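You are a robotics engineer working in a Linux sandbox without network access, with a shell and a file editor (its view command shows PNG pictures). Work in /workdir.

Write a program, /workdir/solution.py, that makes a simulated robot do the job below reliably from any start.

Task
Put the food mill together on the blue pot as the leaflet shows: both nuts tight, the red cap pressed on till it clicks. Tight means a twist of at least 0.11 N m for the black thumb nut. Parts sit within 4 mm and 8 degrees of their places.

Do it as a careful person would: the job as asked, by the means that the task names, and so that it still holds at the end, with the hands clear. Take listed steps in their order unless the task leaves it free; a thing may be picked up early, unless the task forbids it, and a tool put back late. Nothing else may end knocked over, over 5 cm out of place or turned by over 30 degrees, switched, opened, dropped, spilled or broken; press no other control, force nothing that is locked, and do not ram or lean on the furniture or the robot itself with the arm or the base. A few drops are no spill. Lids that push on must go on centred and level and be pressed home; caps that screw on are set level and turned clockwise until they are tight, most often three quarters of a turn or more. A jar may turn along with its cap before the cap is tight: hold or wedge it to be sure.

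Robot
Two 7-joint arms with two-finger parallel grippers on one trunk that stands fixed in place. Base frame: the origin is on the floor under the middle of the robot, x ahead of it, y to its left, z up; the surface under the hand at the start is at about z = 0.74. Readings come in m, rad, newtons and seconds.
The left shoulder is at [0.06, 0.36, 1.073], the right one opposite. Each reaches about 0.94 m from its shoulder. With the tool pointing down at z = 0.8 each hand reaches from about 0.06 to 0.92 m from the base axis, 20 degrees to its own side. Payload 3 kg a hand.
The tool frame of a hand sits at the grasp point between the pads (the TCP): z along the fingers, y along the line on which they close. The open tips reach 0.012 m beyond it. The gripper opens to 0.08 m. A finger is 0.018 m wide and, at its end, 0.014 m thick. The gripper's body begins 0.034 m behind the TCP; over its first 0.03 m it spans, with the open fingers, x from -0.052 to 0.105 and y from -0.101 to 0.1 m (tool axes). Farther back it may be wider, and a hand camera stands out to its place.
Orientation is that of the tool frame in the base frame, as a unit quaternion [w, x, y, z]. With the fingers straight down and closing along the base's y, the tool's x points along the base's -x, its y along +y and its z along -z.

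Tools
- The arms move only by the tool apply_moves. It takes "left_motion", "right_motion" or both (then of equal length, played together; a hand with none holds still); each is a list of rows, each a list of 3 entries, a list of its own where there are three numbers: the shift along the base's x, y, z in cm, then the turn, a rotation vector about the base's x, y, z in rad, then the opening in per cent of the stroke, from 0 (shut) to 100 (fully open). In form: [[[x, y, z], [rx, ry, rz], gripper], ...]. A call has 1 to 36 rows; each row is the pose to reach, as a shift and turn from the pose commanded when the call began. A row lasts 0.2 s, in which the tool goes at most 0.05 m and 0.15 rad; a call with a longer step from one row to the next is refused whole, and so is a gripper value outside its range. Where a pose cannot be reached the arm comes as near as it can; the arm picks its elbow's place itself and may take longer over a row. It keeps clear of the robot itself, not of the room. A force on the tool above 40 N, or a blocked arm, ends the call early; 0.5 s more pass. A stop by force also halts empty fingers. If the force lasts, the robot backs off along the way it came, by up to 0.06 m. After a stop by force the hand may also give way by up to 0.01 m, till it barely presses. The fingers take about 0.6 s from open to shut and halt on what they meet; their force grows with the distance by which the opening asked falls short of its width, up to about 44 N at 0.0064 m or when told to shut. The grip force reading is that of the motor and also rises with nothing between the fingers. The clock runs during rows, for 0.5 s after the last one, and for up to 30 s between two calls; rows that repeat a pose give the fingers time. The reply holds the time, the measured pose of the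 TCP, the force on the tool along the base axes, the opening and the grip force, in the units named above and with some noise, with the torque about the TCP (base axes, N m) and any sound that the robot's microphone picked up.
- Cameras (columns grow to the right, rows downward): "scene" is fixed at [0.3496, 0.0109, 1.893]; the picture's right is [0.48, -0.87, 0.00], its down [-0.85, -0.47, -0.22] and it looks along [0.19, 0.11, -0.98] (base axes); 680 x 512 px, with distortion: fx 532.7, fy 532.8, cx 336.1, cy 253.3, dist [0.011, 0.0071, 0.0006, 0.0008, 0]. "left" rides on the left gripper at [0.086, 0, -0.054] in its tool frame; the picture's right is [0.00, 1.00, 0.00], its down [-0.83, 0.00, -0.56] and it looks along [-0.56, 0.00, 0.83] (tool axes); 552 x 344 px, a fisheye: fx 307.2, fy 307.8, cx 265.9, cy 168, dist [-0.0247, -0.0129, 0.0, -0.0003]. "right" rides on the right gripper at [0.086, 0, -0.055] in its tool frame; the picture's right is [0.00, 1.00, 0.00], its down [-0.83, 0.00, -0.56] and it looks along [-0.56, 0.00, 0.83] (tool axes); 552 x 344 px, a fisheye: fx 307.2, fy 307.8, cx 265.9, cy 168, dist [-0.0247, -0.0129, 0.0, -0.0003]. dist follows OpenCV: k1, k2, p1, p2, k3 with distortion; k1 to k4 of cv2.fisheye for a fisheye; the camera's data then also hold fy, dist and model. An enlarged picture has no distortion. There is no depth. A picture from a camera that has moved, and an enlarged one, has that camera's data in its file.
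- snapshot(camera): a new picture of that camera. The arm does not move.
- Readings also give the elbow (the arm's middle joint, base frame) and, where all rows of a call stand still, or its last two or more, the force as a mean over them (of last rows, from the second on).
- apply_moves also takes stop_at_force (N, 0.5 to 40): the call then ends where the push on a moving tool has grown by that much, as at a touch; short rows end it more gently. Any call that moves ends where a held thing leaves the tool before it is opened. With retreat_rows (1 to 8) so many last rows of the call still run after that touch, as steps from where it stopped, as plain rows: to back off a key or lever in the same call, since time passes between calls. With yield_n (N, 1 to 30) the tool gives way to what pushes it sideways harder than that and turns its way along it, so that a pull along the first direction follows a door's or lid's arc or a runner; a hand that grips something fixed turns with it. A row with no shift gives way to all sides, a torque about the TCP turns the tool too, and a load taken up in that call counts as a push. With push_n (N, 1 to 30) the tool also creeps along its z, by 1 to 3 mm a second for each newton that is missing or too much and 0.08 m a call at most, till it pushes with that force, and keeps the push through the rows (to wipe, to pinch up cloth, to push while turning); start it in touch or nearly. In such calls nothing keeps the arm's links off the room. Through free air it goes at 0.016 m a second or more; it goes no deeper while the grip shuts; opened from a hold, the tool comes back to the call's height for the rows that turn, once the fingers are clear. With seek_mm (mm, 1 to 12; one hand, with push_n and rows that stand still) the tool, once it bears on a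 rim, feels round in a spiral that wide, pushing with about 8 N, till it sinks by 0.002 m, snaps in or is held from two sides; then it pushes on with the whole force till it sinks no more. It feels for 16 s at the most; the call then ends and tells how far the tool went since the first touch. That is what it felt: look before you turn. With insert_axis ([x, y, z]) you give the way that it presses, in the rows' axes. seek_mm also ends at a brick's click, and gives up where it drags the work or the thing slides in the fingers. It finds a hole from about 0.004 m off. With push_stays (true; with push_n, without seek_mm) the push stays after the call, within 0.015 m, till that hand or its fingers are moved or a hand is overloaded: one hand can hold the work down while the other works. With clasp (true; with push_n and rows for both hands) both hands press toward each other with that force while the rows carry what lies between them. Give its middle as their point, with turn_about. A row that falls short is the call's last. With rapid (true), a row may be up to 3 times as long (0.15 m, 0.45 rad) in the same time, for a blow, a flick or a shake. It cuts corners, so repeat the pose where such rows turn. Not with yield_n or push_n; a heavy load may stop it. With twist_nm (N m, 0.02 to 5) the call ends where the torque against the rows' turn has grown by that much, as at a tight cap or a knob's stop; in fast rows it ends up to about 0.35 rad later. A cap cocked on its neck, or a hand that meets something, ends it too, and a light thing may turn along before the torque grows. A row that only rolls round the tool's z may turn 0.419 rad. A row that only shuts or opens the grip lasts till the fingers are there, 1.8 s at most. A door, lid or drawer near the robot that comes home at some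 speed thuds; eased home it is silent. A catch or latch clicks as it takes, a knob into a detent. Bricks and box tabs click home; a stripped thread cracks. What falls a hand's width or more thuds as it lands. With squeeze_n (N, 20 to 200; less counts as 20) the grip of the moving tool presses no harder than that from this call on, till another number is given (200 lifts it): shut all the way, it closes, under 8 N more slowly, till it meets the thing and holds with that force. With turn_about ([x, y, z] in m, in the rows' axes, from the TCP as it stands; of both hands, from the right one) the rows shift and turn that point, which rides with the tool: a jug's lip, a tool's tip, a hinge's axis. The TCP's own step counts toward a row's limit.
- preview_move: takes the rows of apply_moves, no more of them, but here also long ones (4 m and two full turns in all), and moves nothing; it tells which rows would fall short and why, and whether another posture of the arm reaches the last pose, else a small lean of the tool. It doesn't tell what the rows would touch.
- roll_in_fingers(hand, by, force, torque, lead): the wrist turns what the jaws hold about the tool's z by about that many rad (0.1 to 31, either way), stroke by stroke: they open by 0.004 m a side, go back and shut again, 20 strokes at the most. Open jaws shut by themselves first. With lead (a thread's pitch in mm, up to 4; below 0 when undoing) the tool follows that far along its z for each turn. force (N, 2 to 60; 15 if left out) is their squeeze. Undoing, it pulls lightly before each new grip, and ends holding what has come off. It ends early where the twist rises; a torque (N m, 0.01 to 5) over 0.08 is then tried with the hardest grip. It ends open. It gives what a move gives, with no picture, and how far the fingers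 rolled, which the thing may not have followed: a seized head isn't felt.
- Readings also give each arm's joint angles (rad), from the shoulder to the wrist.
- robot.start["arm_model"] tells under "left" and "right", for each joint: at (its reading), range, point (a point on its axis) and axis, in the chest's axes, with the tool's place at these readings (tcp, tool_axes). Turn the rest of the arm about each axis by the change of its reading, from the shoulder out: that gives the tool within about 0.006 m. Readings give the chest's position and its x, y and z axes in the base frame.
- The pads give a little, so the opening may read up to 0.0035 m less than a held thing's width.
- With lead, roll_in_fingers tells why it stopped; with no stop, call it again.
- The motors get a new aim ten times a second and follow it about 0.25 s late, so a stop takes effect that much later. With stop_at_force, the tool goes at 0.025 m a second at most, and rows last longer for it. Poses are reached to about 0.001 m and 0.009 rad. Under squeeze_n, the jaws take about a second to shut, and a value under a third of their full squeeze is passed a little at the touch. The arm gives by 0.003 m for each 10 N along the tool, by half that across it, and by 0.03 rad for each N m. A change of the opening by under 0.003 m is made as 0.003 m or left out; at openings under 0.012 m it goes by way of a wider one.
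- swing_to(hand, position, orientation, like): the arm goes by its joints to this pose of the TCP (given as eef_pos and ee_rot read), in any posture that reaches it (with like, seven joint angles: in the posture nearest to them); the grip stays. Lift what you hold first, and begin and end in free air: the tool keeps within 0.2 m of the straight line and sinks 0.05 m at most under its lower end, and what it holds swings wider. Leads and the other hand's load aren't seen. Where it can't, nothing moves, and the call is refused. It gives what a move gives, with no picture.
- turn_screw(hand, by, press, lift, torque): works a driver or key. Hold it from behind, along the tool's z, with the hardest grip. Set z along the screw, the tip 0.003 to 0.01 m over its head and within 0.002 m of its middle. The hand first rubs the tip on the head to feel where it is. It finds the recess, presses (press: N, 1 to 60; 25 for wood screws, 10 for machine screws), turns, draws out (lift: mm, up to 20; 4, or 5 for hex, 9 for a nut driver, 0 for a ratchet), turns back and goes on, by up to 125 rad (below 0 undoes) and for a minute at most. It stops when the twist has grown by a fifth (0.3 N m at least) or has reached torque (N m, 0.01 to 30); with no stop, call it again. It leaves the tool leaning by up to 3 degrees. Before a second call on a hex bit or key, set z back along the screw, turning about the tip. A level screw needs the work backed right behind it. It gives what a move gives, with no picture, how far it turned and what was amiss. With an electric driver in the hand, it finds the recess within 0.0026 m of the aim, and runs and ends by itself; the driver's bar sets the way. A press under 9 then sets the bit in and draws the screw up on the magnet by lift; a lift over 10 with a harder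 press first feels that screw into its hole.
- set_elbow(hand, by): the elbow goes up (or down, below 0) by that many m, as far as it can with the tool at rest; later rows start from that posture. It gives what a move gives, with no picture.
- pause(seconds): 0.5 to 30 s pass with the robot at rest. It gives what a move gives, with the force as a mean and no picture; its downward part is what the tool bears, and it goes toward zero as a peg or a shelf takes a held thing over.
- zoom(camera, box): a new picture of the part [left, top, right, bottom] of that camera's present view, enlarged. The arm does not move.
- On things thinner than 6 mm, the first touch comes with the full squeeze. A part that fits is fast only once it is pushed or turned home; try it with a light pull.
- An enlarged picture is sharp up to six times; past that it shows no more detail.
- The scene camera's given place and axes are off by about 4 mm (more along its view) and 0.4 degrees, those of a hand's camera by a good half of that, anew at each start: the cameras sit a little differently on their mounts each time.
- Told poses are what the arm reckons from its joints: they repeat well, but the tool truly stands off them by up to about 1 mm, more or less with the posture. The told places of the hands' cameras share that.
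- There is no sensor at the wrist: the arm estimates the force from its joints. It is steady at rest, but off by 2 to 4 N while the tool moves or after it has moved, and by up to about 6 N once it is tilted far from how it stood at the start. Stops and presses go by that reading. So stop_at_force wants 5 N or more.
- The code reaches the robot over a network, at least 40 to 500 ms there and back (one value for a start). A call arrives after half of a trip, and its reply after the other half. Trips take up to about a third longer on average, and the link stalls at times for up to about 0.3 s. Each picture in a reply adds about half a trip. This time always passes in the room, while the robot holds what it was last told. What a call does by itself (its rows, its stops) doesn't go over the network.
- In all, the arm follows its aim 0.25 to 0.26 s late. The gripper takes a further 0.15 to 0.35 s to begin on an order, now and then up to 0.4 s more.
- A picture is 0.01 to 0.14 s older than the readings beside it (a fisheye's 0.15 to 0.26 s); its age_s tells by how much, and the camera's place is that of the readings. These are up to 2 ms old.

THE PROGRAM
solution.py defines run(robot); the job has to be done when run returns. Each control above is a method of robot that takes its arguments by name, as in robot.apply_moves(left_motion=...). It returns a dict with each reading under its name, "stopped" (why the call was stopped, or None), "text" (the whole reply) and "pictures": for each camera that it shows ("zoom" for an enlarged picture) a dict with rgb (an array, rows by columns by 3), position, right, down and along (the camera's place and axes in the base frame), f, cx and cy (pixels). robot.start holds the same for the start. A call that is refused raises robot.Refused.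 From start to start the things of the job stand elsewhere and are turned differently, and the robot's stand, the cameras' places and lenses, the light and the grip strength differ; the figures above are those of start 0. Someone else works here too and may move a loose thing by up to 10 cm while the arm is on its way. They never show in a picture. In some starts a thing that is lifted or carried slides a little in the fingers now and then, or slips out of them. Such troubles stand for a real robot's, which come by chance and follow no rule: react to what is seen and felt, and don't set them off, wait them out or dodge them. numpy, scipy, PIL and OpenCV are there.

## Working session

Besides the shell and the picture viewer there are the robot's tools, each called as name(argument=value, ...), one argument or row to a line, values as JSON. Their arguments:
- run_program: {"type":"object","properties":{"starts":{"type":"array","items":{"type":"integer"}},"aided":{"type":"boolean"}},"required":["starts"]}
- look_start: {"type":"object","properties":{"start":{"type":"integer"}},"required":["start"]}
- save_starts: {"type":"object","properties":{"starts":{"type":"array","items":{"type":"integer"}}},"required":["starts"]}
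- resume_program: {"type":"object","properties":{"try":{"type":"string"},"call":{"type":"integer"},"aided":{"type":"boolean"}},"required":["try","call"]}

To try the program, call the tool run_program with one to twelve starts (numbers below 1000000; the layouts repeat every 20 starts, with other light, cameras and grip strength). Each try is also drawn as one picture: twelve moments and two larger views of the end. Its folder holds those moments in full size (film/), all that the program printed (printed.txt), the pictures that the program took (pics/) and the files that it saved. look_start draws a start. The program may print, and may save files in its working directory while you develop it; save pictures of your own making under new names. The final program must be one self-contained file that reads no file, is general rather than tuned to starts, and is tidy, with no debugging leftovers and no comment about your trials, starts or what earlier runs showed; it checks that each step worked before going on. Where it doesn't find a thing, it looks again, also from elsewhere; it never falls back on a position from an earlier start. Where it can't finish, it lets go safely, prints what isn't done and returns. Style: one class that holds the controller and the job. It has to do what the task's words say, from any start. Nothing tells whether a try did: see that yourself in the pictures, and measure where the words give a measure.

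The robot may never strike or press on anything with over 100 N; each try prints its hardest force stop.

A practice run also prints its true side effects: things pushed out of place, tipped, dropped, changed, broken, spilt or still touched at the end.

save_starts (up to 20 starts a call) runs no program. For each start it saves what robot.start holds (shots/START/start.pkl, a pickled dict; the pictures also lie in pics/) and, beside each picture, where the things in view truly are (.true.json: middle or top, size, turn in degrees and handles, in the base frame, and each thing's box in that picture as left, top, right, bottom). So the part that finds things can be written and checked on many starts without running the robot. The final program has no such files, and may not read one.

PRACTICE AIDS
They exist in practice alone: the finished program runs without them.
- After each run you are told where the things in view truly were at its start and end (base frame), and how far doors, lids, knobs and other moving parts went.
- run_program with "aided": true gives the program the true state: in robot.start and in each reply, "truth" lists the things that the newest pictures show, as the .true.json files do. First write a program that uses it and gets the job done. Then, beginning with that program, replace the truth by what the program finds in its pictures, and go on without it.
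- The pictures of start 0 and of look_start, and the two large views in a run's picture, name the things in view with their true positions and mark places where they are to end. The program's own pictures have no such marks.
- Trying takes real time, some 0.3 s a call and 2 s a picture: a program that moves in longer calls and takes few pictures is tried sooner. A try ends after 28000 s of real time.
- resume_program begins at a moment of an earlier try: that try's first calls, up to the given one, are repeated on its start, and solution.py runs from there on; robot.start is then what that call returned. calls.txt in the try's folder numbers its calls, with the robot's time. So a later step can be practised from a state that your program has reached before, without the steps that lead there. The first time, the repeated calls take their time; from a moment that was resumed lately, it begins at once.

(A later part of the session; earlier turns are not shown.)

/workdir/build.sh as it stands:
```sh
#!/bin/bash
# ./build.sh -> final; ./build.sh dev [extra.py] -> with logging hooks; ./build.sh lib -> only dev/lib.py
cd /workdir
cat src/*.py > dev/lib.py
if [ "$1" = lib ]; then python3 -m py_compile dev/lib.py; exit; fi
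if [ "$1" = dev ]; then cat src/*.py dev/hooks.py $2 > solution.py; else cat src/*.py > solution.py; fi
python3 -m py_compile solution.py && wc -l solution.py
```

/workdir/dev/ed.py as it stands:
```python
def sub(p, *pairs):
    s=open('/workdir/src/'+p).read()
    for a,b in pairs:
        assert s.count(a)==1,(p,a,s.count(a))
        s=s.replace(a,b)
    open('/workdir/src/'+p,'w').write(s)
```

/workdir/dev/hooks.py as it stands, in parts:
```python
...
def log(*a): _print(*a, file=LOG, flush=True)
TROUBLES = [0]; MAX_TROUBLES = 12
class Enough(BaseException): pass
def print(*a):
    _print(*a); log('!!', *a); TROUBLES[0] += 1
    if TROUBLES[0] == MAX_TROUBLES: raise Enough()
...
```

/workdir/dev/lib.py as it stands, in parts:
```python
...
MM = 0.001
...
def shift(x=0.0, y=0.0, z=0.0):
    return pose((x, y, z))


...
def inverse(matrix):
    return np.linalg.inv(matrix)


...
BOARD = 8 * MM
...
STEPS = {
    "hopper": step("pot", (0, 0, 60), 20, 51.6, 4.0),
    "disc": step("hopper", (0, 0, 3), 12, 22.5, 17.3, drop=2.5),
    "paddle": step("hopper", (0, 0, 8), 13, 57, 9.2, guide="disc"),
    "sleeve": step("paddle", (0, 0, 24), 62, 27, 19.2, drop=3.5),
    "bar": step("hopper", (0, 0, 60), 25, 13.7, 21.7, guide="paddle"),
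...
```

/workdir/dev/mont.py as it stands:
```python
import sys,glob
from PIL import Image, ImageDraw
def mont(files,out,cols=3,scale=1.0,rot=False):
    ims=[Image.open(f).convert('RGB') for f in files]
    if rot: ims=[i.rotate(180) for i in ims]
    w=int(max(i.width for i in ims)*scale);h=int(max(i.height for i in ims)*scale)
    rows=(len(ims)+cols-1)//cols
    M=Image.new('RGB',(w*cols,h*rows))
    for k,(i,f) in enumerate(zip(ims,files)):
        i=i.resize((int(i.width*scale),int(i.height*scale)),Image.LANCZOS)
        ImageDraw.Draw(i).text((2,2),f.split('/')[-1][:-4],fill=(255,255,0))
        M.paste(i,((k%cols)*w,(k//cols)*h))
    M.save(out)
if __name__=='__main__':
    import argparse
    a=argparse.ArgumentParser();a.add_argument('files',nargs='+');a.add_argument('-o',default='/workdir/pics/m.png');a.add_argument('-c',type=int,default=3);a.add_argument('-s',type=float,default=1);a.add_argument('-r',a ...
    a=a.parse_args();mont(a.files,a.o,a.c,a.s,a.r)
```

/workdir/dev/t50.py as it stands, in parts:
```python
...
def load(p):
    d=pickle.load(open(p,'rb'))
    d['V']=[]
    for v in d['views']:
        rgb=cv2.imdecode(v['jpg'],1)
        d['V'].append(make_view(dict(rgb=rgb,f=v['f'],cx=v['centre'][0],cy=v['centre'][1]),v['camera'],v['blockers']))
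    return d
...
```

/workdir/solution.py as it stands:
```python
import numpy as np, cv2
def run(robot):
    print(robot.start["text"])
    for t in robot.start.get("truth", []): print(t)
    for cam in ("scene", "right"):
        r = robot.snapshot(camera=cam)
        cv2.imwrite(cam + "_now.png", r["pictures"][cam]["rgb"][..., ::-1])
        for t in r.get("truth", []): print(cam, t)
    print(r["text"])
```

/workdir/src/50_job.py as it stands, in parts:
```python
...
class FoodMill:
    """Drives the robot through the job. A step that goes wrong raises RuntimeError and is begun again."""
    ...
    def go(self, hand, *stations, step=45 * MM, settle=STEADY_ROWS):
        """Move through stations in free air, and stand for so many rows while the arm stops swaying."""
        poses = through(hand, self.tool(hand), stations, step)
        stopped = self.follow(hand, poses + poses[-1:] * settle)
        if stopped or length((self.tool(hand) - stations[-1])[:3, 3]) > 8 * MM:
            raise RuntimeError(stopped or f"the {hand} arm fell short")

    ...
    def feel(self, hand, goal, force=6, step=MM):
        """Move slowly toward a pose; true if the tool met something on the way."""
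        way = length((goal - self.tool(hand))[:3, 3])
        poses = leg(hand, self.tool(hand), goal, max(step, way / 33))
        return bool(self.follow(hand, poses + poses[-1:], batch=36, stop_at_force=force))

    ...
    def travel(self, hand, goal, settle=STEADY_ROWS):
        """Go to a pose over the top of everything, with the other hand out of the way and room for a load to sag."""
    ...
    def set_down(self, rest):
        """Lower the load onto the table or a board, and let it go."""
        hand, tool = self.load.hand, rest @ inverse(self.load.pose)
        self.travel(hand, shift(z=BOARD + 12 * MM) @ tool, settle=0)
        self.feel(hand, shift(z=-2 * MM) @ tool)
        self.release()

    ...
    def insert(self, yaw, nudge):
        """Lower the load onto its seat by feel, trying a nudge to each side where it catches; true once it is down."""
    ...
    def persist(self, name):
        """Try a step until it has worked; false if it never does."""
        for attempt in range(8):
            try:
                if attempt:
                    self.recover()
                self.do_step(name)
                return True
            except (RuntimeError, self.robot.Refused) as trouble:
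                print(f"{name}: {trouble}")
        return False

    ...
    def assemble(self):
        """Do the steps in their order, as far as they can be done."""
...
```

resume_program(
  try="040_start176",
  call=189,
  aided=true,
)

```text
start 176: the program ran to its end; ended at 364 s after 2 calls; force stops 0; side effects: fm paddle is still touched; picture: runs/041_start176/film.png
truly, at the start (base frame, m): blue enamel pot middle [0.56, 0.238, 0.78], turned -101.0 degrees; mill hopper middle [0.589, 0.538, 0.788], turned -89.0 degrees; sieve disc middle [0.686, -0.224, 0.757], turned 177.0 degrees; mill paddle middle [0.518, -0.265, 0.785], turned 102.0 degrees; spacer sleeve middle [0.484, 0.02, 0.762], turned 1.0 degrees; cross bar middle [0.438, 0.264, 0.744], turned 92.0 degrees; mill crank middle [0.508, -0.107, 0.771], turned -24.0 degrees; black thumb nut middle [0.677, 0.089, 0.748], turned 147.0 degrees; black thumb nut middle [0.415, -0.272, 0.748], turned 89.0 degrees; red spindle cap middle [0.471, -0.157, 0.757], turned 88.0 degrees; food mill leaflet middle [0.82, 0.212, 0.873], turned -87.0 degrees; paddle board middle [0.541, -0.095, 0.752], turned -92.0 degrees
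truly, at the end (base frame, m): blue enamel pot middle [0.56, 0.238, 0.78], turned -101.0 degrees; mill hopper middle [0.56, 0.238, 0.841], turned -119.0 degrees; sieve disc middle [0.561, 0.238, 0.812], turned -26.0 degrees; mill paddle middle [0.624, -0.13, 0.797], turned 69.0 degrees; spacer sleeve middle [0.484, 0.02, 0.762], turned 1.0 degrees; cross bar middle [0.438, 0.264, 0.744], turned 92.0 degrees; mill crank middle [0.508, -0.107, 0.771], turned -24.0 degrees; black thumb nut middle [0.677, 0.089, 0.748], turned 147.0 degrees; black thumb nut middle [0.415, -0.272, 0.748], turned 89.0 degrees; red spindle cap middle [0.471, -0.157, 0.757], turned 88.0 degrees; paddle board middle [0.541, -0.095, 0.752], turned -92.0 degrees; fresh pasta sheet middle [1.005, -0.14, 0.768], its own corners [[0.939, -0.045, 0.766], [0.939, -0.235, 0.766], [1.069, -0.232, 0.767], [1.069, -0.048, 0.767]], 100% lying open; hopper board middle [0.544, 0.537, 0.744], turned -89.0 degrees; pasta board middle [1.005, -0.14, 0.754], turned -90.0 degrees; food mill leaflet middle [0.82, 0.212, 0.873], turned -87.0 degrees
 0.873], 'size': [0.42, 0.193, 0.265], 'yaw': -87.0, 'tilt': 0, 'foot_top_z': [0.74, 1.005]}
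right {'name': 'blue enamel pot', 'centre': [0.56, 0.238, 0.78], 'size': [0.15, 0.15, 0.08], 'yaw': -101.0, 'tilt': 0, 'foot_top_z': [0.74, 0.82]}
right {'name': 'mill hopper', 'centre': [0.56, 0.238, 0.841], 'size': [0.224, 0.174, 0.081], 'yaw': -119.0, 'tilt': 0, 'foot_top_z': [0.8, 0.881]}
right {'name': 'sieve disc', 'centre': [0.561, 0.238, 0.812], 'size': [0.097, 0.097, 0.018], 'yaw': -26.0, 'tilt': 0, 'foot_top_z': [0.803, 0.821]}
right {'name': 'mill paddle', 'centre': [0.624, -0.13, 0.797], 'size': [0.091, 0.091, 0.086], 'yaw': 69.0, 'tilt': 26, 'foot_top_z': [0.73, 0.864]}
right {'name': 'spacer sleeve', 'centre': [0.484, 0.02, 0.762], 'size': [0.02, 0.02, 0.028], 'yaw': 1.0, 'tilt': 0, 'foot_top_z': [0.748, 0.776]}
right {'name': 'cross bar', 'centre': [0.438, 0.264, 0.744], 'size': [0.224, 0.022, 0.008], 'yaw': 92.0, 'tilt': 0, 'foot_top_z': [0.74, 0.748]}
right {'name': 'mill crank', 'centre': [0.508, -0.107, 0.771], 'size': [0.078, 0.024, 0.046], 'yaw': -24.0, 'tilt': 0, 'foot_top_z': [0.748, 0.794]}
right {'name': 'black thumb nut', 'centre': [0.677, 0.089, 0.748], 'size': [0.024, 0.024, 0.016], 'yaw': 147.0, 'tilt': 0, 'foot_top_z': [0.74, 0.756]}
right {'name': 'black thumb nut', 'centre': [0.415, -0.272, 0.748], 'size': [0.024, 0.024, 0.016], 'yaw': 89.0, 'tilt': 0, 'foot_top_z': [0.74, 0.756]}
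right {'name': 'red spindle cap', 'centre': [0.471, -0.157, 0.757], 'size': [0.02, 0.02, 0.018], 'yaw': 88.0, 'tilt': 0, 'foot_top_z': [0.748, 0.766]}
right {'name': 'paddle board', 'centre': [0.541, -0.095, 0.752], 'size': [0.27, 0.3, 0.024], 'yaw': -92.0, 'tilt': 0, 'foot_top_z': [0.74, 0.764]}
right {'name': 'fresh pasta sheet', 'centre': [1.005, -0.14, 0.768], 'corners': [[0.939, -0.045, 0.766], [0.939, -0.235, 0.766], [1.069, -0.232, 0.767], [1.069, -0.048, 0.767]], 'top_z': 0.769, 'own_corners': [[0.939, -0.045, 0.766], [0.939, -0.235, 0.766], [1.069, -0.232, 0.767], [1.069, -0.048, 0.767]], 'lies_open': 1.0}
right {'name': 'hopper board', 'centre': [0.544, 0.537, 0.744], 'size': [0.27, 0.3, 0.008], 'yaw': -89.0, 'tilt': 0, 'foot_top_z': [0.74, 0.748]}
right {'name': 'pasta board', 'centre': [1.005, -0.14, 0.754], 'size': [0.23, 0.15, 0.028], 'yaw': -90.0, 'tilt': 0, 'foot_top_z': [0.74, 0.768]}
right {'name': 'food mill leaflet', 'centre': [0.82, 0.212, 0.873], 'size': [0.42, 0.193, 0.265], 'yaw': -87.0, 'tilt': 0, 'foot_top_z': [0.74, 1.005]}
taken
```

```bash
cd /workdir && cp /tmp/final_037.py solution.py && head -c 2200 runs/041_start176/printed.txt; ls runs/041_start176 runs/041_start176/pics; python3 dev/mont.py runs/040_start176/pics/{207,210,212,215,221}_zoom.png runs/041_start176/right_now.png runs/041_start176/scene_now.png -c 4 -s 0.7 -o pics/m176.png; cat runs/040_start176/pics/221_zoom.json
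```

```text
t: 363.1
left_eef_pos: [0.3593, 0.6301, 1.0602]
left_ee_rot: [0.002, 0.002, 1.0, -0.001]
left_ft_force: [1.0, 1.4, 1.2]
left_ft_torque: [-0.15, 0.22, -0.19]
left_gripper_width: 0.0801
left_finger_force: 0.0
left_joint angles: [-0.155, -0.501, -0.545, 2.534, -0.284, 1.061, -0.504]
left_elbow: [-0.0351, 0.3879, 1.384]
right_eef_pos: [0.6316, -0.1381, 0.8269]
right_ee_rot: [0.038, -0.572, 0.788, 0.225]
right_ft_force: [-8.4, 2.7, 28.2]
right_ft_torque: [0.04, -0.09, -0.03]
right_gripper_width: 0.0066
right_finger_force: 42.0
right_joint angles: [-0.499, 0.84, 0.833, 1.899, -0.208, 0.754, -0.916]
right_elbow: [0.328, -0.437, 1.243]
right joints allow a turn about the tool's z of: [3.491, -3.142]
chest position: [-0.0008, 0.0, 1.0731]
chest axes: [[1.0, 0.0, 0.0007], [0.0, 1.0, -0.0001], [-0.0007, 0.0001, 1.0]]
{'name': 'blue enamel pot', 'centre': [0.56, 0.238, 0.78], 'size': [0.15, 0.15, 0.08], 'yaw': -101.0, 'tilt': 0, 'foot_top_z': [0.74, 0.82]}
{'name': 'mill hopper', 'centre': [0.56, 0.238, 0.841], 'size': [0.224, 0.174, 0.081], 'yaw': -119.0, 'tilt': 0, 'foot_top_z': [0.8, 0.881]}
{'name': 'sieve disc', 'centre': [0.561, 0.238, 0.812], 'size': [0.097, 0.097, 0.018], 'yaw': -26.0, 'tilt': 0, 'foot_top_z': [0.803, 0.821]}
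{'name': 'mill paddle', 'centre': [0.624, -0.13, 0.797], 'size': [0.091, 0.091, 0.086], 'yaw': 69.0, 'tilt': 26, 'foot_top_z': [0.73, 0.864]}
{'name': 'spacer sleeve', 'centre': [0.484, 0.02, 0.762], 'size': [0.02, 0.02, 0.028], 'yaw': 1.0, 'tilt': 0, 'foot_top_z': [0.748, 0.776]}
{'name': 'cross bar', 'centre': [0.438, 0.264, 0.744], 'size': [0.224, 0.022, 0.008], 'yaw': 92.0, 'tilt': 0, 'foot_top_z': [0.74, 0.748]}
{'name': 'mill crank', 'centre': [0.508, -0.107, 0.771], 'size': [0.078, 0.024, 0.046], 'yaw': -24.0, 'tilt': 0, 'foot_top_z': [0.748, 0.794]}
{'name': 'black thumb nut', 'centre': [0.677, 0.089, 0.748], 'size': [0.024, 0.024, 0.016], 'yaw': 147.0, 'tilt': 0, 'foot_top_z': [0.74, 0.756]}
{'name': 'black thumb nut', 'centre': [0.415, -0.272, 0.748], 'size': [0.024, 0.024, 0.016], 'yaw': 89.0, 'tilt': 0, 'foot_top_z': [0.74, 0.756]}
{'name': 'red spindle cap', 'centre': [0.471, -0.157, 0.757], 'size': [0.02, 0.02, 0.018], 'yaw': 88.0runs/041_start176:
calls.txt
film
film.png
pics
printed.txt
right_now.png
scene_now.png
solution.py

runs/041_start176/pics:
224_scene.json
224_scene.png
225_right.json
225_right.png
{"position": [0.4473, 0.1971, 1.0339], "right": [-0.482, 0.8761, 0.0001], "down": [0.7269, 0.3998, 0.5583], "along": [0.4891, 0.2692, -0.8297], "f": 452.6, "cx": 268.5, "cy": 157.6, "age_s": 0.24}
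```

View /workdir/pics/m176.png

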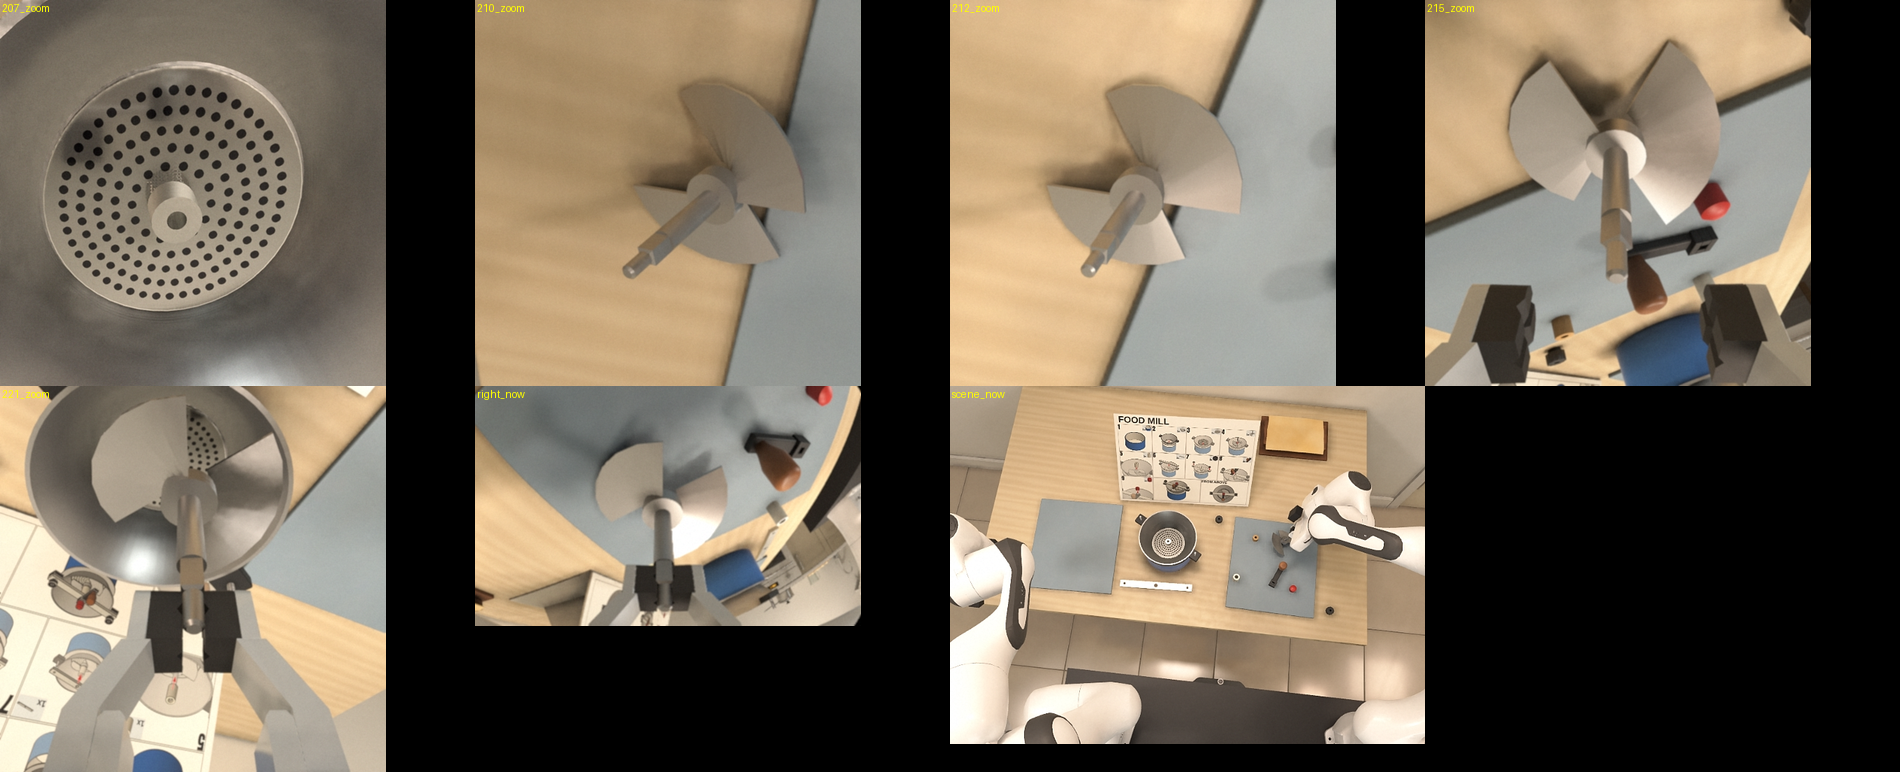

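View /workdir/runs/040_start171/film.png

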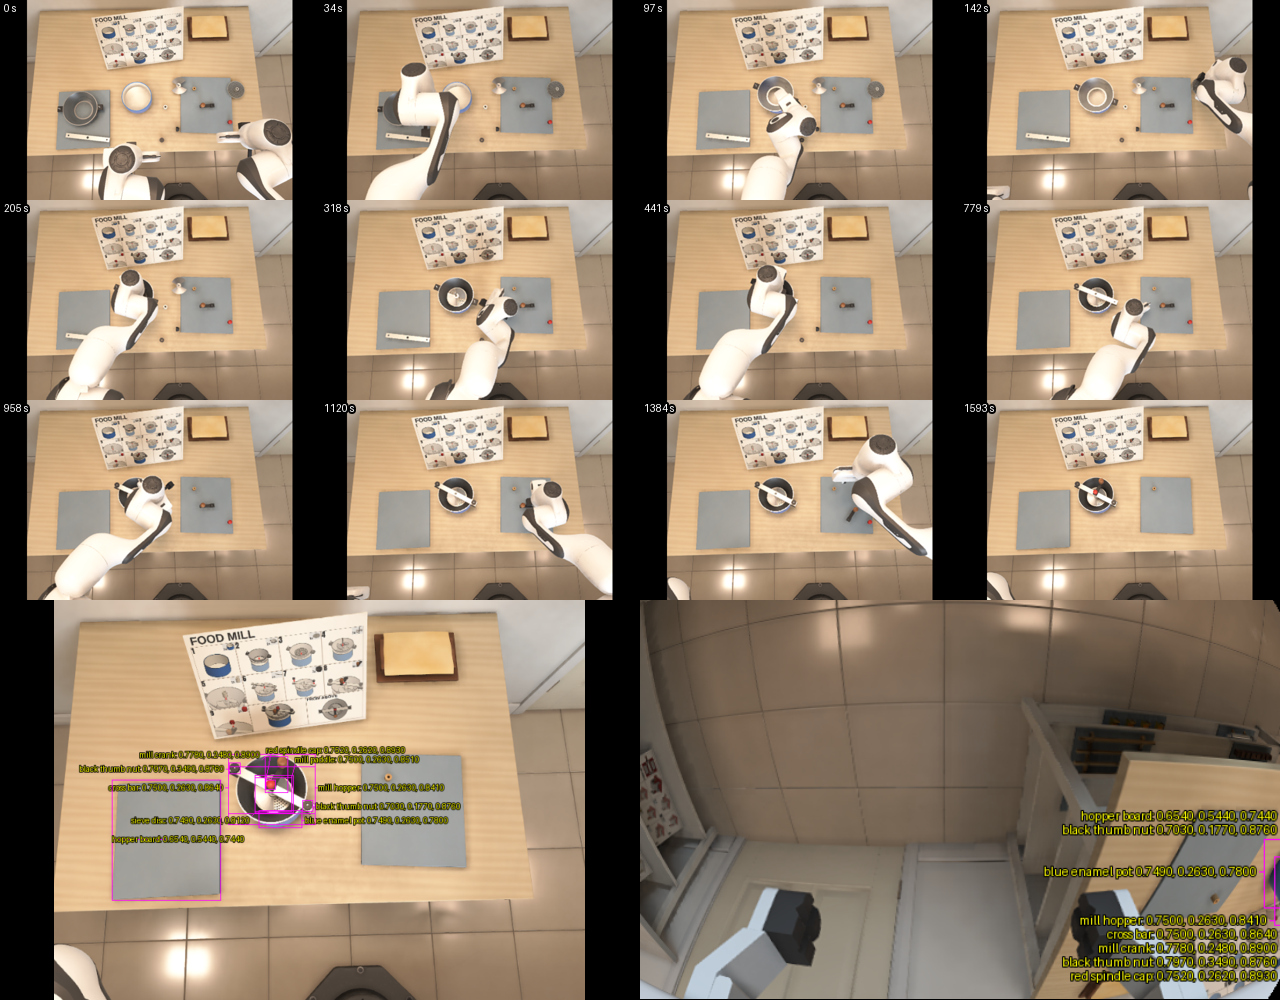

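```bash
cd /workdir && for s in 171 173; do echo == $s; awk '{printf "%s:%s:%s ", $1,$2,substr($4,1,4)} END{print ""}' runs/040_start$s/calls.txt | tr ' ' '\n' | tail -n 270 | head -n 250 | tr '\n' ' '; echo; done; echo; grep -h "slipped" runs/0[23]*/printed.txt | sed -E 's/:.*//' | sort | uniq -c
```

```text
== 171
371:1016.2:zoom 372:1018.6:appl 373:1018.9:zoom 374:1021.6:appl 375:1021.8:zoom 376:1025.7:appl 377:1025.9:zoom 378:1028.4:appl 379:1028.6:zoom 380:1049.1:appl 381:1054.3:appl 382:1055.2:appl 383:1055.4:zoom 384:1057.0:appl 385:1059.9:appl 386:1061.2:appl 387:1062.8:appl 388:1064.1:appl 389:1069.0:appl 390:1073.3:appl 391:1073.6:zoom 392:1076.0:appl 393:1076.2:zoom 394:1080.6:appl 395:1080.8:zoom 396:1083.2:appl 397:1083.4:zoom 398:1104.4:appl 399:1110.3:appl 400:1111.2:appl 401:1111.4:zoom 402:1113.0:appl 403:1115.9:appl 404:1117.2:appl 405:1118.6:appl 406:1120.1:appl 407:1124.3:appl 408:1128.6:appl 409:1128.8:zoom 410:1131.3:appl 411:1131.5:zoom 412:1135.9:appl 413:1136.1:zoom 414:1138.5:appl 415:1138.7:zoom 416:1159.2:appl 417:1164.3:appl 418:1165.2:appl 419:1165.4:zoom 420:1167.0:appl 421:1169.9:appl 422:1171.2:appl 423:1173.4:appl 424:1177.7:appl 425:1181.9:appl 426:1183.2:appl 427:1184.7:appl 428:1187.5:appl 429:1187.7:zoom 430:1190.1:appl 431:1190.3:zoom 432:1196.7:appl 433:1199.3:swin 434:1204.5:appl 435:1205.8:appl 436:1206.0:zoom 437:1207.6:appl 438:1210.5:appl 439:1211.6:appl 440:1213.7:appl 441:1214.8:appl 442:1219.0:appl 443:1219.2:zoom 444:1221.7:appl 445:1221.9:zoom 446:1226.2:appl 447:1226.4:zoom 448:1228.9:appl 449:1229.1:zoom 450:1235.5:appl 451:1235.7:zoom 452:1238.2:appl 453:1238.4:zoom 454:1245.1:appl 455:1247.6:appl 456:1247.8:snap 457:1249.6:appl 458:1249.9:snap 459:1251.5:appl 460:1251.7:snap 461:1253.8:appl 462:1254.0:snap 463:1255.6:appl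 464:1255.8:snap 465:1257.7:appl 466:1257.9:snap 467:1262.0:appl 468:1265.3:appl 469:1265.5:snap 470:1267.4:appl 471:1267.6:snap 472:1269.2:appl 473:1269.4:snap 474:1271.6:appl 475:1271.8:snap 476:1273.4:appl 477:1273.7:snap 478:1275.5:appl 479:1275.7:snap 480:1277.9:appl 481:1278.1:snap 482:1280.7:appl 483:1280.9:snap 484:1282.5:appl 485:1282.8:snap 486:1290.7:appl 487:1295.8:appl 488:1296.1:zoom 489:1299.2:appl 490:1299.5:zoom 491:1306.9:appl 492:1312.8:appl 493:1314.1:appl 494:1314.3:zoom 495:1315.9:appl 496:1318.8:appl 497:1320.3:appl 498:1322.2:appl 499:1323.5:appl 500:1327.7:appl 501:1327.9:zoom 502:1330.4:appl 503:1330.6:zoom 504:1334.9:appl 505:1335.1:zoom 506:1337.6:appl 507:1337.8:zoom 508:1343.6:appl 509:1343.9:zoom 510:1348.4:appl 511:1348.6:zoom 512:1351.0:appl 513:1351.2:zoom 514:1355.7:appl 515:1355.9:zoom 516:1358.4:appl 517:1358.6:zoom 518:1364.7:appl 519:1364.9:zoom 520:1367.4:appl 521:1367.6:zoom 522:1374.5:appl 523:1377.0:appl 524:1377.2:snap 525:1379.8:appl 526:1380.0:snap 527:1381.6:appl 528:1381.9:snap 529:1384.0:appl 530:1384.2:snap 531:1386.1:appl 532:1386.3:snap 533:1388.1:appl 534:1388.3:snap 535:1392.5:appl 536:1395.7:appl 537:1395.8:snap 538:1397.7:appl 539:1397.9:snap 540:1399.5:appl 541:1399.7:snap 542:1401.9:appl 543:1402.1:snap 544:1403.8:appl 545:1404.0:snap 546:1405.8:appl 547:1406.1:snap 548:1408.1:appl 549:1408.3:snap 550:1410.3:appl 551:1410.5:snap 552:1412.3:appl 553:1412.5:snap 554:1419.5:appl 555:1421.9:swin 556:1426.6:appl 557:1426.8:zoom 558:1429.3:appl 559:1429.5:zoom 560:1435.2:appl 561:1440.3:appl 562:1441.9:appl 563:1442.1:zoom 564:1443.7:appl 565:1446.6:appl 566:1447.9:appl 567:1450.0:appl 568:1454.5:appl 569:1454.7:zoom 570:1455.5:zoom 571:1455.8:zoom 572:1458.3:appl 573:1458.5:zoom 574:1458.8:zoom 575:1462.1:appl 576:1462.3:zoom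 577:1463.2:zoom 578:1463.5:zoom 579:1466.8:appl 580:1469.0:appl 581:1471.1:appl 582:1477.6:appl 583:1479.1:appl 584:1480.7:appl 585:1483.2:appl 586:1483.5:zoom 587:1485.9:appl 588:1486.2:zoom 589:1491.0:appl 590:1496.5:appl 591:1496.7:zoom 592:1499.5:appl 593:1499.7:zoom 594:1504.7:appl 595:1510.6:appl 596:1512.5:appl 597:1512.7:zoom 598:1514.2:appl 599:1517.1:appl 600:1518.8:appl 601:1520.9:appl 602:1525.8:appl 603:1526.0:zoom 604:1526.6:zoom 605:1527.0:zoom 606:1529.4:appl 607:1529.7:zoom 608:1530.0:zoom 609:1533.2:appl 610:1533.4:zoom 611:1534.0:zoom 612:1534.3:zoom 613:1537.6:appl 614:1539.7:appl 615:1541.8:appl 616:1544.0:appl 617:1546.3:appl 618:1548.4:appl 619:1550.5:appl 620:1552.6:appl 
== 173
332:908.3:appl 333:971.9:roll 334:1031.7:roll 335:1065.1:roll 336:1076.7:roll 337:1078.5:appl 338:1080.1:appl 339:1083.5:appl 340:1084.0:zoom 341:1087.0:appl 342:1087.6:zoom 343:1092.2:appl 344:1092.8:zoom 345:1095.7:appl 346:1096.3:zoom 347:1099.6:appl 348:1100.2:zoom 349:1104.5:appl 350:1105.0:zoom 351:1108.0:appl 352:1108.5:zoom 353:1116.2:appl 354:1116.7:zoom 355:1118.8:appl 356:1122.2:appl 357:1123.9:appl 358:1126.2:appl 359:1127.9:appl 360:1133.4:appl 361:1134.7:appl 362:1135.2:zoom 363:1138.1:appl 364:1138.7:zoom 365:1143.7:appl 366:1144.2:zoom 367:1147.1:appl 368:1147.7:zoom 369:1155.4:appl 370:1160.5:appl 371:1161.0:zoom 372:1163.9:appl 373:1164.5:zoom 374:1169.3:appl 375:1169.8:snap 376:1172.1:appl 377:1172.6:snap 378:1174.7:appl 379:1175.2:snap 380:1177.7:appl 381:1178.2:snap 382:1180.4:appl 383:1180.9:snap 384:1183.2:appl 385:1183.7:snap 386:1187.8:appl 387:1191.4:appl 388:1192.0:snap 389:1194.5:appl 390:1195.0:snap 391:1197.2:appl 392:1197.7:snap 393:1200.2:appl 394:1200.7:snap 395:1202.8:appl 396:1203.4:snap 397:1206.4:appl 398:1207.0:snap 399:1209.4:appl 400:1210.0:snap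 401:1213.1:appl 402:1213.6:snap 403:1215.8:appl 404:1216.3:snap 405:1225.8:appl 406:1230.9:appl 407:1231.4:zoom 408:1234.3:appl 409:1234.8:zoom 410:1241.2:appl 411:1247.4:appl 412:1249.1:appl 413:1249.7:zoom 414:1255.6:appl 415:1256.1:zoom 416:1259.0:appl 417:1259.6:zoom 418:1264.5:appl 419:1265.1:zoom 420:1268.1:appl 421:1268.6:zoom 422:1275.2:appl 423:1275.7:zoom 424:1278.6:appl 425:1279.1:zoom 426:1286.2:appl 427:1289.0:appl 428:1289.5:snap 429:1291.8:appl 430:1292.3:snap 431:1294.6:appl 432:1295.1:snap 433:1297.8:appl 434:1298.4:snap 435:1300.5:appl 436:1301.1:snap 437:1303.5:appl 438:1304.0:snap 439:1308.6:appl 440:1312.2:appl 441:1312.8:snap 442:1315.3:appl 443:1315.8:snap 444:1317.9:appl 445:1318.5:snap 446:1321.1:appl 447:1321.6:snap 448:1323.7:appl 449:1324.2:snap 450:1326.5:appl 451:1327.2:snap 452:1329.9:appl 453:1330.5:snap 454:1332.8:appl 455:1333.3:snap 456:1335.5:appl 457:1336.0:snap 458:1344.7:appl 459:1350.4:appl 460:1350.9:zoom 461:1353.8:appl 462:1354.4:zoom 463:1360.5:appl 464:1366.7:appl 465:1368.5:appl 466:1369.1:zoom 467:1371.2:appl 468:1374.4:appl 469:1375.8:appl 470:1378.1:appl 471:1379.8:appl 472:1385.3:appl 473:1386.5:appl 474:1387.0:zoom 475:1389.9:appl 476:1390.4:zoom 477:1394.8:appl 478:1399.7:appl 479:1400.2:zoom 480:1403.1:appl 481:1403.7:zoom 482:1410.7:appl 483:1416.2:appl 484:1417.5:appl 485:1418.1:zoom 486:1421.0:appl 487:1421.6:zoom 488:1429.2:appl 489:1432.9:appl 490:1433.5:snap 491:1435.8:appl 492:1436.3:snap 493:1438.5:appl 494:1439.0:snap 495:1441.5:appl 496:1442.0:snap 497:1444.2:appl 498:1444.7:snap 499:1447.9:appl 500:1448.5:snap 501:1452.4:appl 502:1455.9:appl 503:1456.4:snap 504:1458.7:appl 505:1459.3:snap 506:1461.4:appl 507:1461.9:snap 508:1464.5:appl 509:1465.0:snap 510:1467.2:appl 511:1467.7:snap 512:1469.9:appl 513:1470.5:snap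 514:1473.2:appl 515:1473.7:snap 516:1476.2:appl 517:1476.8:snap 518:1478.9:appl 519:1479.4:snap 520:1488.2:appl 521:1493.1:appl 522:1493.7:zoom 523:1496.5:appl 524:1497.2:zoom 525:1503.6:appl 526:1509.1:appl 527:1511.0:appl 528:1511.5:zoom 529:1513.6:appl 530:1517.0:appl 531:1518.6:appl 532:1521.2:appl 533:1526.8:appl 534:1527.3:zoom 535:1528.7:zoom 536:1529.5:zoom 537:1532.3:appl 538:1532.9:zoom 539:1533.7:zoom 540:1537.4:appl 541:1538.0:zoom 542:1539.3:zoom 543:1540.2:zoom 544:1544.0:appl 545:1546.5:appl 546:1548.9:appl 547:1551.5:appl 548:1558.4:appl 549:1560.2:appl 550:1562.1:appl 551:1565.2:appl 552:1565.7:zoom 553:1568.6:appl 554:1569.1:zoom 555:1574.3:appl 556:1578.8:appl 557:1579.3:zoom 558:1582.6:appl 559:1583.2:zoom 560:1587.8:appl 561:1593.2:appl 562:1597.4:appl 563:1597.9:zoom 564:1599.9:appl 565:1603.1:appl 566:1604.8:appl 567:1607.2:appl 568:1613.1:appl 569:1615.7:appl 570:1616.2:zoom 571:1617.3:zoom 572:1618.1:zoom 573:1621.1:appl 574:1621.6:zoom 575:1622.3:zoom 576:1625.9:appl 577:1626.5:zoom 578:1627.5:zoom 579:1628.3:zoom 580:1632.1:appl 581:1634.5:appl 

      5 bar
      2 cap
      6 crank
     12 disc
      7 hopper
      2 nut 2
      9 paddle
      4 sleeve
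```

```bash
cd /workdir && cat > solution.py <<'EOF'
import numpy as np, cv2
def show(r, tag):
    print(tag, r["t"], r["right_eef_pos"], r["right_ee_rot"], "w", r["right_gripper_width"], "ff", r["right_finger_force"], "F", r["right_ft_force"], r["stopped"], r.get("heard"))
def look(robot, name):
    r = robot.snapshot(camera="right")
    cv2.imwrite(name + ".png", r["pictures"]["right"]["rgb"][..., ::-1])
    print([t for t in r["truth"] if "crank" in t["name"]])
def run(robot):
    print(robot.start["text"][:900])
    look(robot, "a0")
    for k in range(6):
        r = robot.apply_moves(right_motion=[[[0, 0, 0.75], [0, 0, 0], 0]])
        show(r, k); look(robot, f"a{k + 1}")
EOF
```

```text
(no output)
```

resume_program(
  try="040_start171",
  call=386,
  aided=true,
)

```text
start 171: the program ran to its end; ended at 1069 s after 13 calls; force stops 0; side effects: none; picture: runs/042_start171/film.png
truly, at the start (base frame, m): blue enamel pot middle [0.749, 0.263, 0.78], turned -141.0 degrees; mill hopper middle [0.699, 0.545, 0.788], turned -89.0 degrees; sieve disc middle [0.79, -0.262, 0.754], turned -26.0 degrees; mill paddle middle [0.811, 0.051, 0.787], turned -60.0 degrees; spacer sleeve middle [0.702, 0.119, 0.754], turned -56.0 degrees; cross bar middle [0.557, 0.517, 0.752], turned 82.0 degrees; mill crank middle [0.704, -0.098, 0.771], turned 93.0 degrees; black thumb nut middle [0.587, 0.06, 0.752], turned 179.0 degrees; black thumb nut middle [0.534, 0.142, 0.748], turned 46.0 degrees; red spindle cap middle [0.616, -0.21, 0.757], turned -157.0 degrees; paddle board middle [0.714, -0.098, 0.752], turned -93.0 degrees; hopper board middle [0.654, 0.544, 0.744], turned -89.0 degrees
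truly, at the end (base frame, m): blue enamel pot middle [0.749, 0.263, 0.78], turned -141.0 degrees; mill hopper middle [0.75, 0.263, 0.841], turned -119.0 degrees; sieve disc middle [0.75, 0.263, 0.812], turned -90.0 degrees; mill paddle middle [0.75, 0.263, 0.85], turned -119.0 degrees; spacer sleeve middle [0.75, 0.263, 0.845], turned -179.0 degrees; cross bar middle [0.75, 0.263, 0.864], turned 61.0 degrees; mill crank middle [0.705, -0.099, 0.771], turned 87.0 degrees; black thumb nut middle [0.703, 0.177, 0.876], turned 147.0 degrees; black thumb nut middle [0.797, 0.349, 0.876], turned 44.0 degrees; red spindle cap middle [0.616, -0.21, 0.757], turned -157.0 degrees; paddle board middle [0.714, -0.097, 0.752], turned -93.0 degrees; hopper board middle [0.654, 0.544, 0.744], turned -89.0 degrees
]
left_ft_torque: [-0.17, -0.09, -0.06]
left_gripper_width: 0.0797
left_finger_force: 0.0
left_joint angles: [-0.274, -0.471, -0.433, 2.536, -0.22, 1.049, -0.552]
left_elbow: [-0.0229, 0.3719, 1.3889]
right_eef_pos: [0.7058, -0.1271, 0.7632]
right_ee_rot: [-0.002, 0.724, -0.69, -0.001]
right_ft_force: [-0.8, -1.3, 0.2]
right_mean force: [-0.51, -1.18, 0.38]
right_ft_torque: [0.29, -0.06, -0.06]
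right_gripper_width: 0.0195
right_finger_force: 21.9
right_joint angles: [0.483, 0.866, -0.155, 1.604, 0.192, 0.684, -1.388]
right_elbow: [0.326, -0.2352, 1.216]
right joints allow a turn about the tool's z of: [3.84, -2.793]
chest position: [-0.0002, -0.0, 1.073]
chest axes: [[1.0, 0.0, 0.0], [0.0, 1.0, 0.0], [0.0, 0.0, 1.0]]
[{'name': 'mill crank', 'centre': [0.704, -0.098, 0.771], 'size': [0.078, 0.024, 0.046], 'yaw': 93.0, 'tilt': 0, 'foot_top_z': [0.748, 0.794]}]
0 1062.5 [0.7053, -0.1271, 0.7704] [-0.001, 0.724, -0.69, -0.001] w 0.0195 ff 22.3 F [-0.5, -0.8, -0.1] None None
[{'name': 'mill crank', 'centre': [0.704, -0.098, 0.779], 'size': [0.078, 0.024, 0.046], 'yaw': 93.0, 'tilt': 0, 'foot_top_z': [0.756, 0.802]}]
1 1063.8 [0.7048, -0.1275, 0.7787] [-0.002, 0.724, -0.69, -0.001] w 0.0201 ff 0.0 F [-0.2, -1.0, -1.2] None None
[{'name': 'mill crank', 'centre': [0.705, -0.099, 0.771], 'size': [0.078, 0.024, 0.046], 'yaw': 87.0, 'tilt': 0, 'foot_top_z': [0.748, 0.794]}]
2 1064.7 [0.705, -0.1274, 0.7809] [-0.002, 0.724, -0.69, -0.001] w 0.0 ff 17.1 F [-0.7, -1.3, 0.3] stopped in row 1 (right hand): the held thing left the tool; the commanded pose is now the measured one None
[{'name': 'mill crank', 'centre': [0.705, -0.099, 0.771], 'size': [0.078, 0.024, 0.046], 'yaw': 87.0, 'tilt': 0, 'foot_top_z': [0.748, 0.794]}]
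3 1066.0 [0.705, -0.1276, 0.7879] [-0.002, 0.724, -0.69, -0.001] w 0.0 ff 17.2 F [-0.9, -0.9, -0.7] None None
[{'name': 'mill crank', 'centre': [0.705, -0.099, 0.771], 'size': [0.078, 0.024, 0.046], 'yaw': 87.0, 'tilt': 0, 'foot_top_z': [0.748, 0.794]}]
4 1067.2 [0.7048, -0.1276, 0.7959] [-0.002, 0.724, -0.69, -0.001] w 0.0 ff 17.4 F [1.1, -1.2, -0.9] None None
[{'name': 'mill crank', 'centre': [0.705, -0.099, 0.771], 'size': [0.078, 0.024, 0.046], 'yaw': 87.0, 'tilt': 0, 'foot_top_z': [0.748, 0.794]}]
5 1068.5 [0.7046, -0.1277, 0.8033] [-0.002, 0.724, -0.69, -0.001] w 0.0 ff 16.6 F [-0.1, -0.9, 0.4] None None
[{'name': 'mill crank', 'centre': [0.705, -0.099, 0.771], 'size': [0.078, 0.024, 0.046], 'yaw': 87.0, 'tilt': 0, 'foot_top_z': [0.748, 0.794]}]
```

```bash
cd /workdir && cat dev/ed.py && python3 - <<'EOF'
import sys; sys.path.insert(0, 'dev')
from ed import sub
sub('src/50_job.py',
('''        """Lower the load onto the table or a board, and let it go."""
        hand, tool = self.load.hand, rest @ inverse(self.load.pose)
        self.travel(hand, shift(z=BOARD + 12 * MM) @ tool, settle=0)
        self.feel(hand, shift(z=-2 * MM) @ tool)
''',
'''        """Lower the load onto the table or a board, and let it go; by feel, as it may have slid in the fingers."""
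        hand, tool = self.load.hand, rest @ inverse(self.load.pose)
        self.travel(hand, shift(z=0.09) @ tool, settle=0)
        self.feel(hand, shift(z=BOARD + 12 * MM) @ tool, force=9)
        self.feel(hand, shift(z=-2 * MM) @ tool)
'''),
('for attempt in range(8):', 'for attempt in range(12):'))
EOF
sed -i 's/MAX_TROUBLES = 12/MAX_TROUBLES = 25/' dev/hooks.py
diff -r src old/src_037; ./build.sh dev; cat dev/stress.py | head -70
```

```text
def sub(p, *pairs):
    s=open('/workdir/src/'+p).read()
    for a,b in pairs:
        assert s.count(a)==1,(p,a,s.count(a))
        s=s.replace(a,b)
    open('/workdir/src/'+p,'w').write(s)
1635 solution.py
MAX_TROUBLES = 14
def dev_main(spy):
    global ways_to_hold
    m = FoodMill(spy)
    seed = int(abs(spy.start['right_eef_pos'][0] * 1e4 + spy.start['left_eef_pos'][1] * 1e5 + spy.start['pictures']['left']['cx'] * 100)); rng = np.random.default_rng(seed)
    names = list(STEPS)
    rooms = set(rng.choice(names[1:], 2, replace=False).tolist())
    drop = ['disc', 'paddle', 'sleeve', 'bar', 'nut 2', 'crank', 'cap', 'hopper'][seed % 8]
    print('TEST rooms', rooms, 'drop', drop)
    state = dict(dropped=False, knob=False)
    ins = m.insert
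    def insert(yaw, nudge):
        if m.load.name == drop and not state['dropped']:
            state['dropped'] = True; h = m.load.hand
            m.set_opening(h, STEPS[drop].width + 14 * MM); m.go(h, m.tool(h) @ shift(z=-30 * MM)); m.set_opening(h, 0)
        return ins(yaw, nudge)
    m.insert = insert
    pf = m.plan_fitting; pt = m.plan_transfer; w0 = ways_to_hold
    m.plan_fitting = lambda name: None if name == 'crank' and not state['knob'] else pf(name)
    def plan_transfer(name):
        global ways_to_hold
        if name == 'crank' and not state['knob']:
            state['knob'] = True; ways_to_hold = lambda n, at: [w for w in w0(n, at) if w[2] > 5]
        r = pt(name); ways_to_hold = w0; return r
    m.plan_transfer = plan_transfer
    for name in ['pot'] + names:
        if name in rooms:
            keep = m.at.get('bush'); a = rng.uniform(0, 7)
            m.at['bush'] = shift(0.11 * np.cos(a), 0.11 * np.sin(a)) @ m.at['pot']
            try: m.make_room('bush', 0.0)
            except RuntimeError as e: print('room', e); m.recover()
            m.at.pop('bush', None)
            if keep is not None: m.at['bush'] = keep
            T = {t['name'].split()[-1]: t for t in spy.truth if 'centre' in t}
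            log('ROOM', name, round(a / DEG), m.pot_slid * 1000, {k: (T[k]['centre'], T[k]['tilt']) for k in ('pot', 'hopper', 'disc') if k in T})
        if not m.persist(name): print('FAILED', name); break
    m.withdraw()Traceback (most recent call last):
  File "<stdin>", line 3, in <module>
  File "/workdir/dev/ed.py", line 2, in sub
    s=open('/workdir/src/'+p).read()
      ~~~~^^^^^^^^^^^^^^^^^^^
FileNotFoundError: [Errno 2] No such file or directory: '/workdir/src/src/50_job.py'
```

```bash
cd /workdir && python3 - <<'EOF'
import sys; sys.path.insert(0, 'dev')
from ed import sub
sub('50_job.py',
('''        """Lower the load onto the table or a board, and let it go."""
        hand, tool = self.load.hand, rest @ inverse(self.load.pose)
        self.travel(hand, shift(z=BOARD + 12 * MM) @ tool, settle=0)
        self.feel(hand, shift(z=-2 * MM) @ tool)
''',
'''        """Lower the load onto the table or a board, and let it go; by feel, as it may have slid in the fingers."""
        hand, tool = self.load.hand, rest @ inverse(self.load.pose)
        self.travel(hand, shift(z=0.09) @ tool, settle=0)
        self.feel(hand, shift(z=BOARD + 12 * MM) @ tool, force=9)
        self.feel(hand, shift(z=-2 * MM) @ tool)
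'''),
('for attempt in range(8):', 'for attempt in range(12):'))
EOF
diff -r src old/src_037
cat > dev/stress3.py <<'EOF'
# the program believes a part hangs 25-35 mm higher than it does, and has to put it down and begin again
def dev_main(spy):
    m = FoodMill(spy)
    seed = int(abs(spy.start['right_eef_pos'][0] * 1e4 + spy.start['left_eef_pos'][1] * 1e5 + spy.start['pictures']['left']['cx'] * 100)); rng = np.random.default_rng(seed)
    todo = {'paddle'} | set(rng.choice([n for n in STEPS if n != 'paddle'], 3, replace=False).tolist())
    print('TEST', todo)
    ml = m.measure_load
    def measure_load():
        n = m.load.name
        if n in todo:
            todo.discard(n); d = rng.uniform(25, 35) if n == 'paddle' else rng.uniform(8, 25)
            m.load.pose = shift(z=-d * MM) @ m.load.pose
            raise RuntimeError(f'TEST {n} slid {d:.0f}')
        ml()
    m.measure_load = measure_load
    m.assemble()
EOF
./build.sh dev dev/stress3.py
```

```text
diff -r src/50_job.py old/src_037/50_job.py
538c538
<         """Lower the load onto the table or a board, and let it go; by feel, as it may have slid in the fingers."""
---
>         """Lower the load onto the table or a board, and let it go."""
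540,541c540
<         self.travel(hand, shift(z=0.09) @ tool, settle=0)
<         self.feel(hand, shift(z=BOARD + 12 * MM) @ tool, force=9)
---
>         self.travel(hand, shift(z=BOARD + 12 * MM) @ tool, settle=0)
740c739
<         for attempt in range(12):
---
>         for attempt in range(8):
1652 solution.py
```

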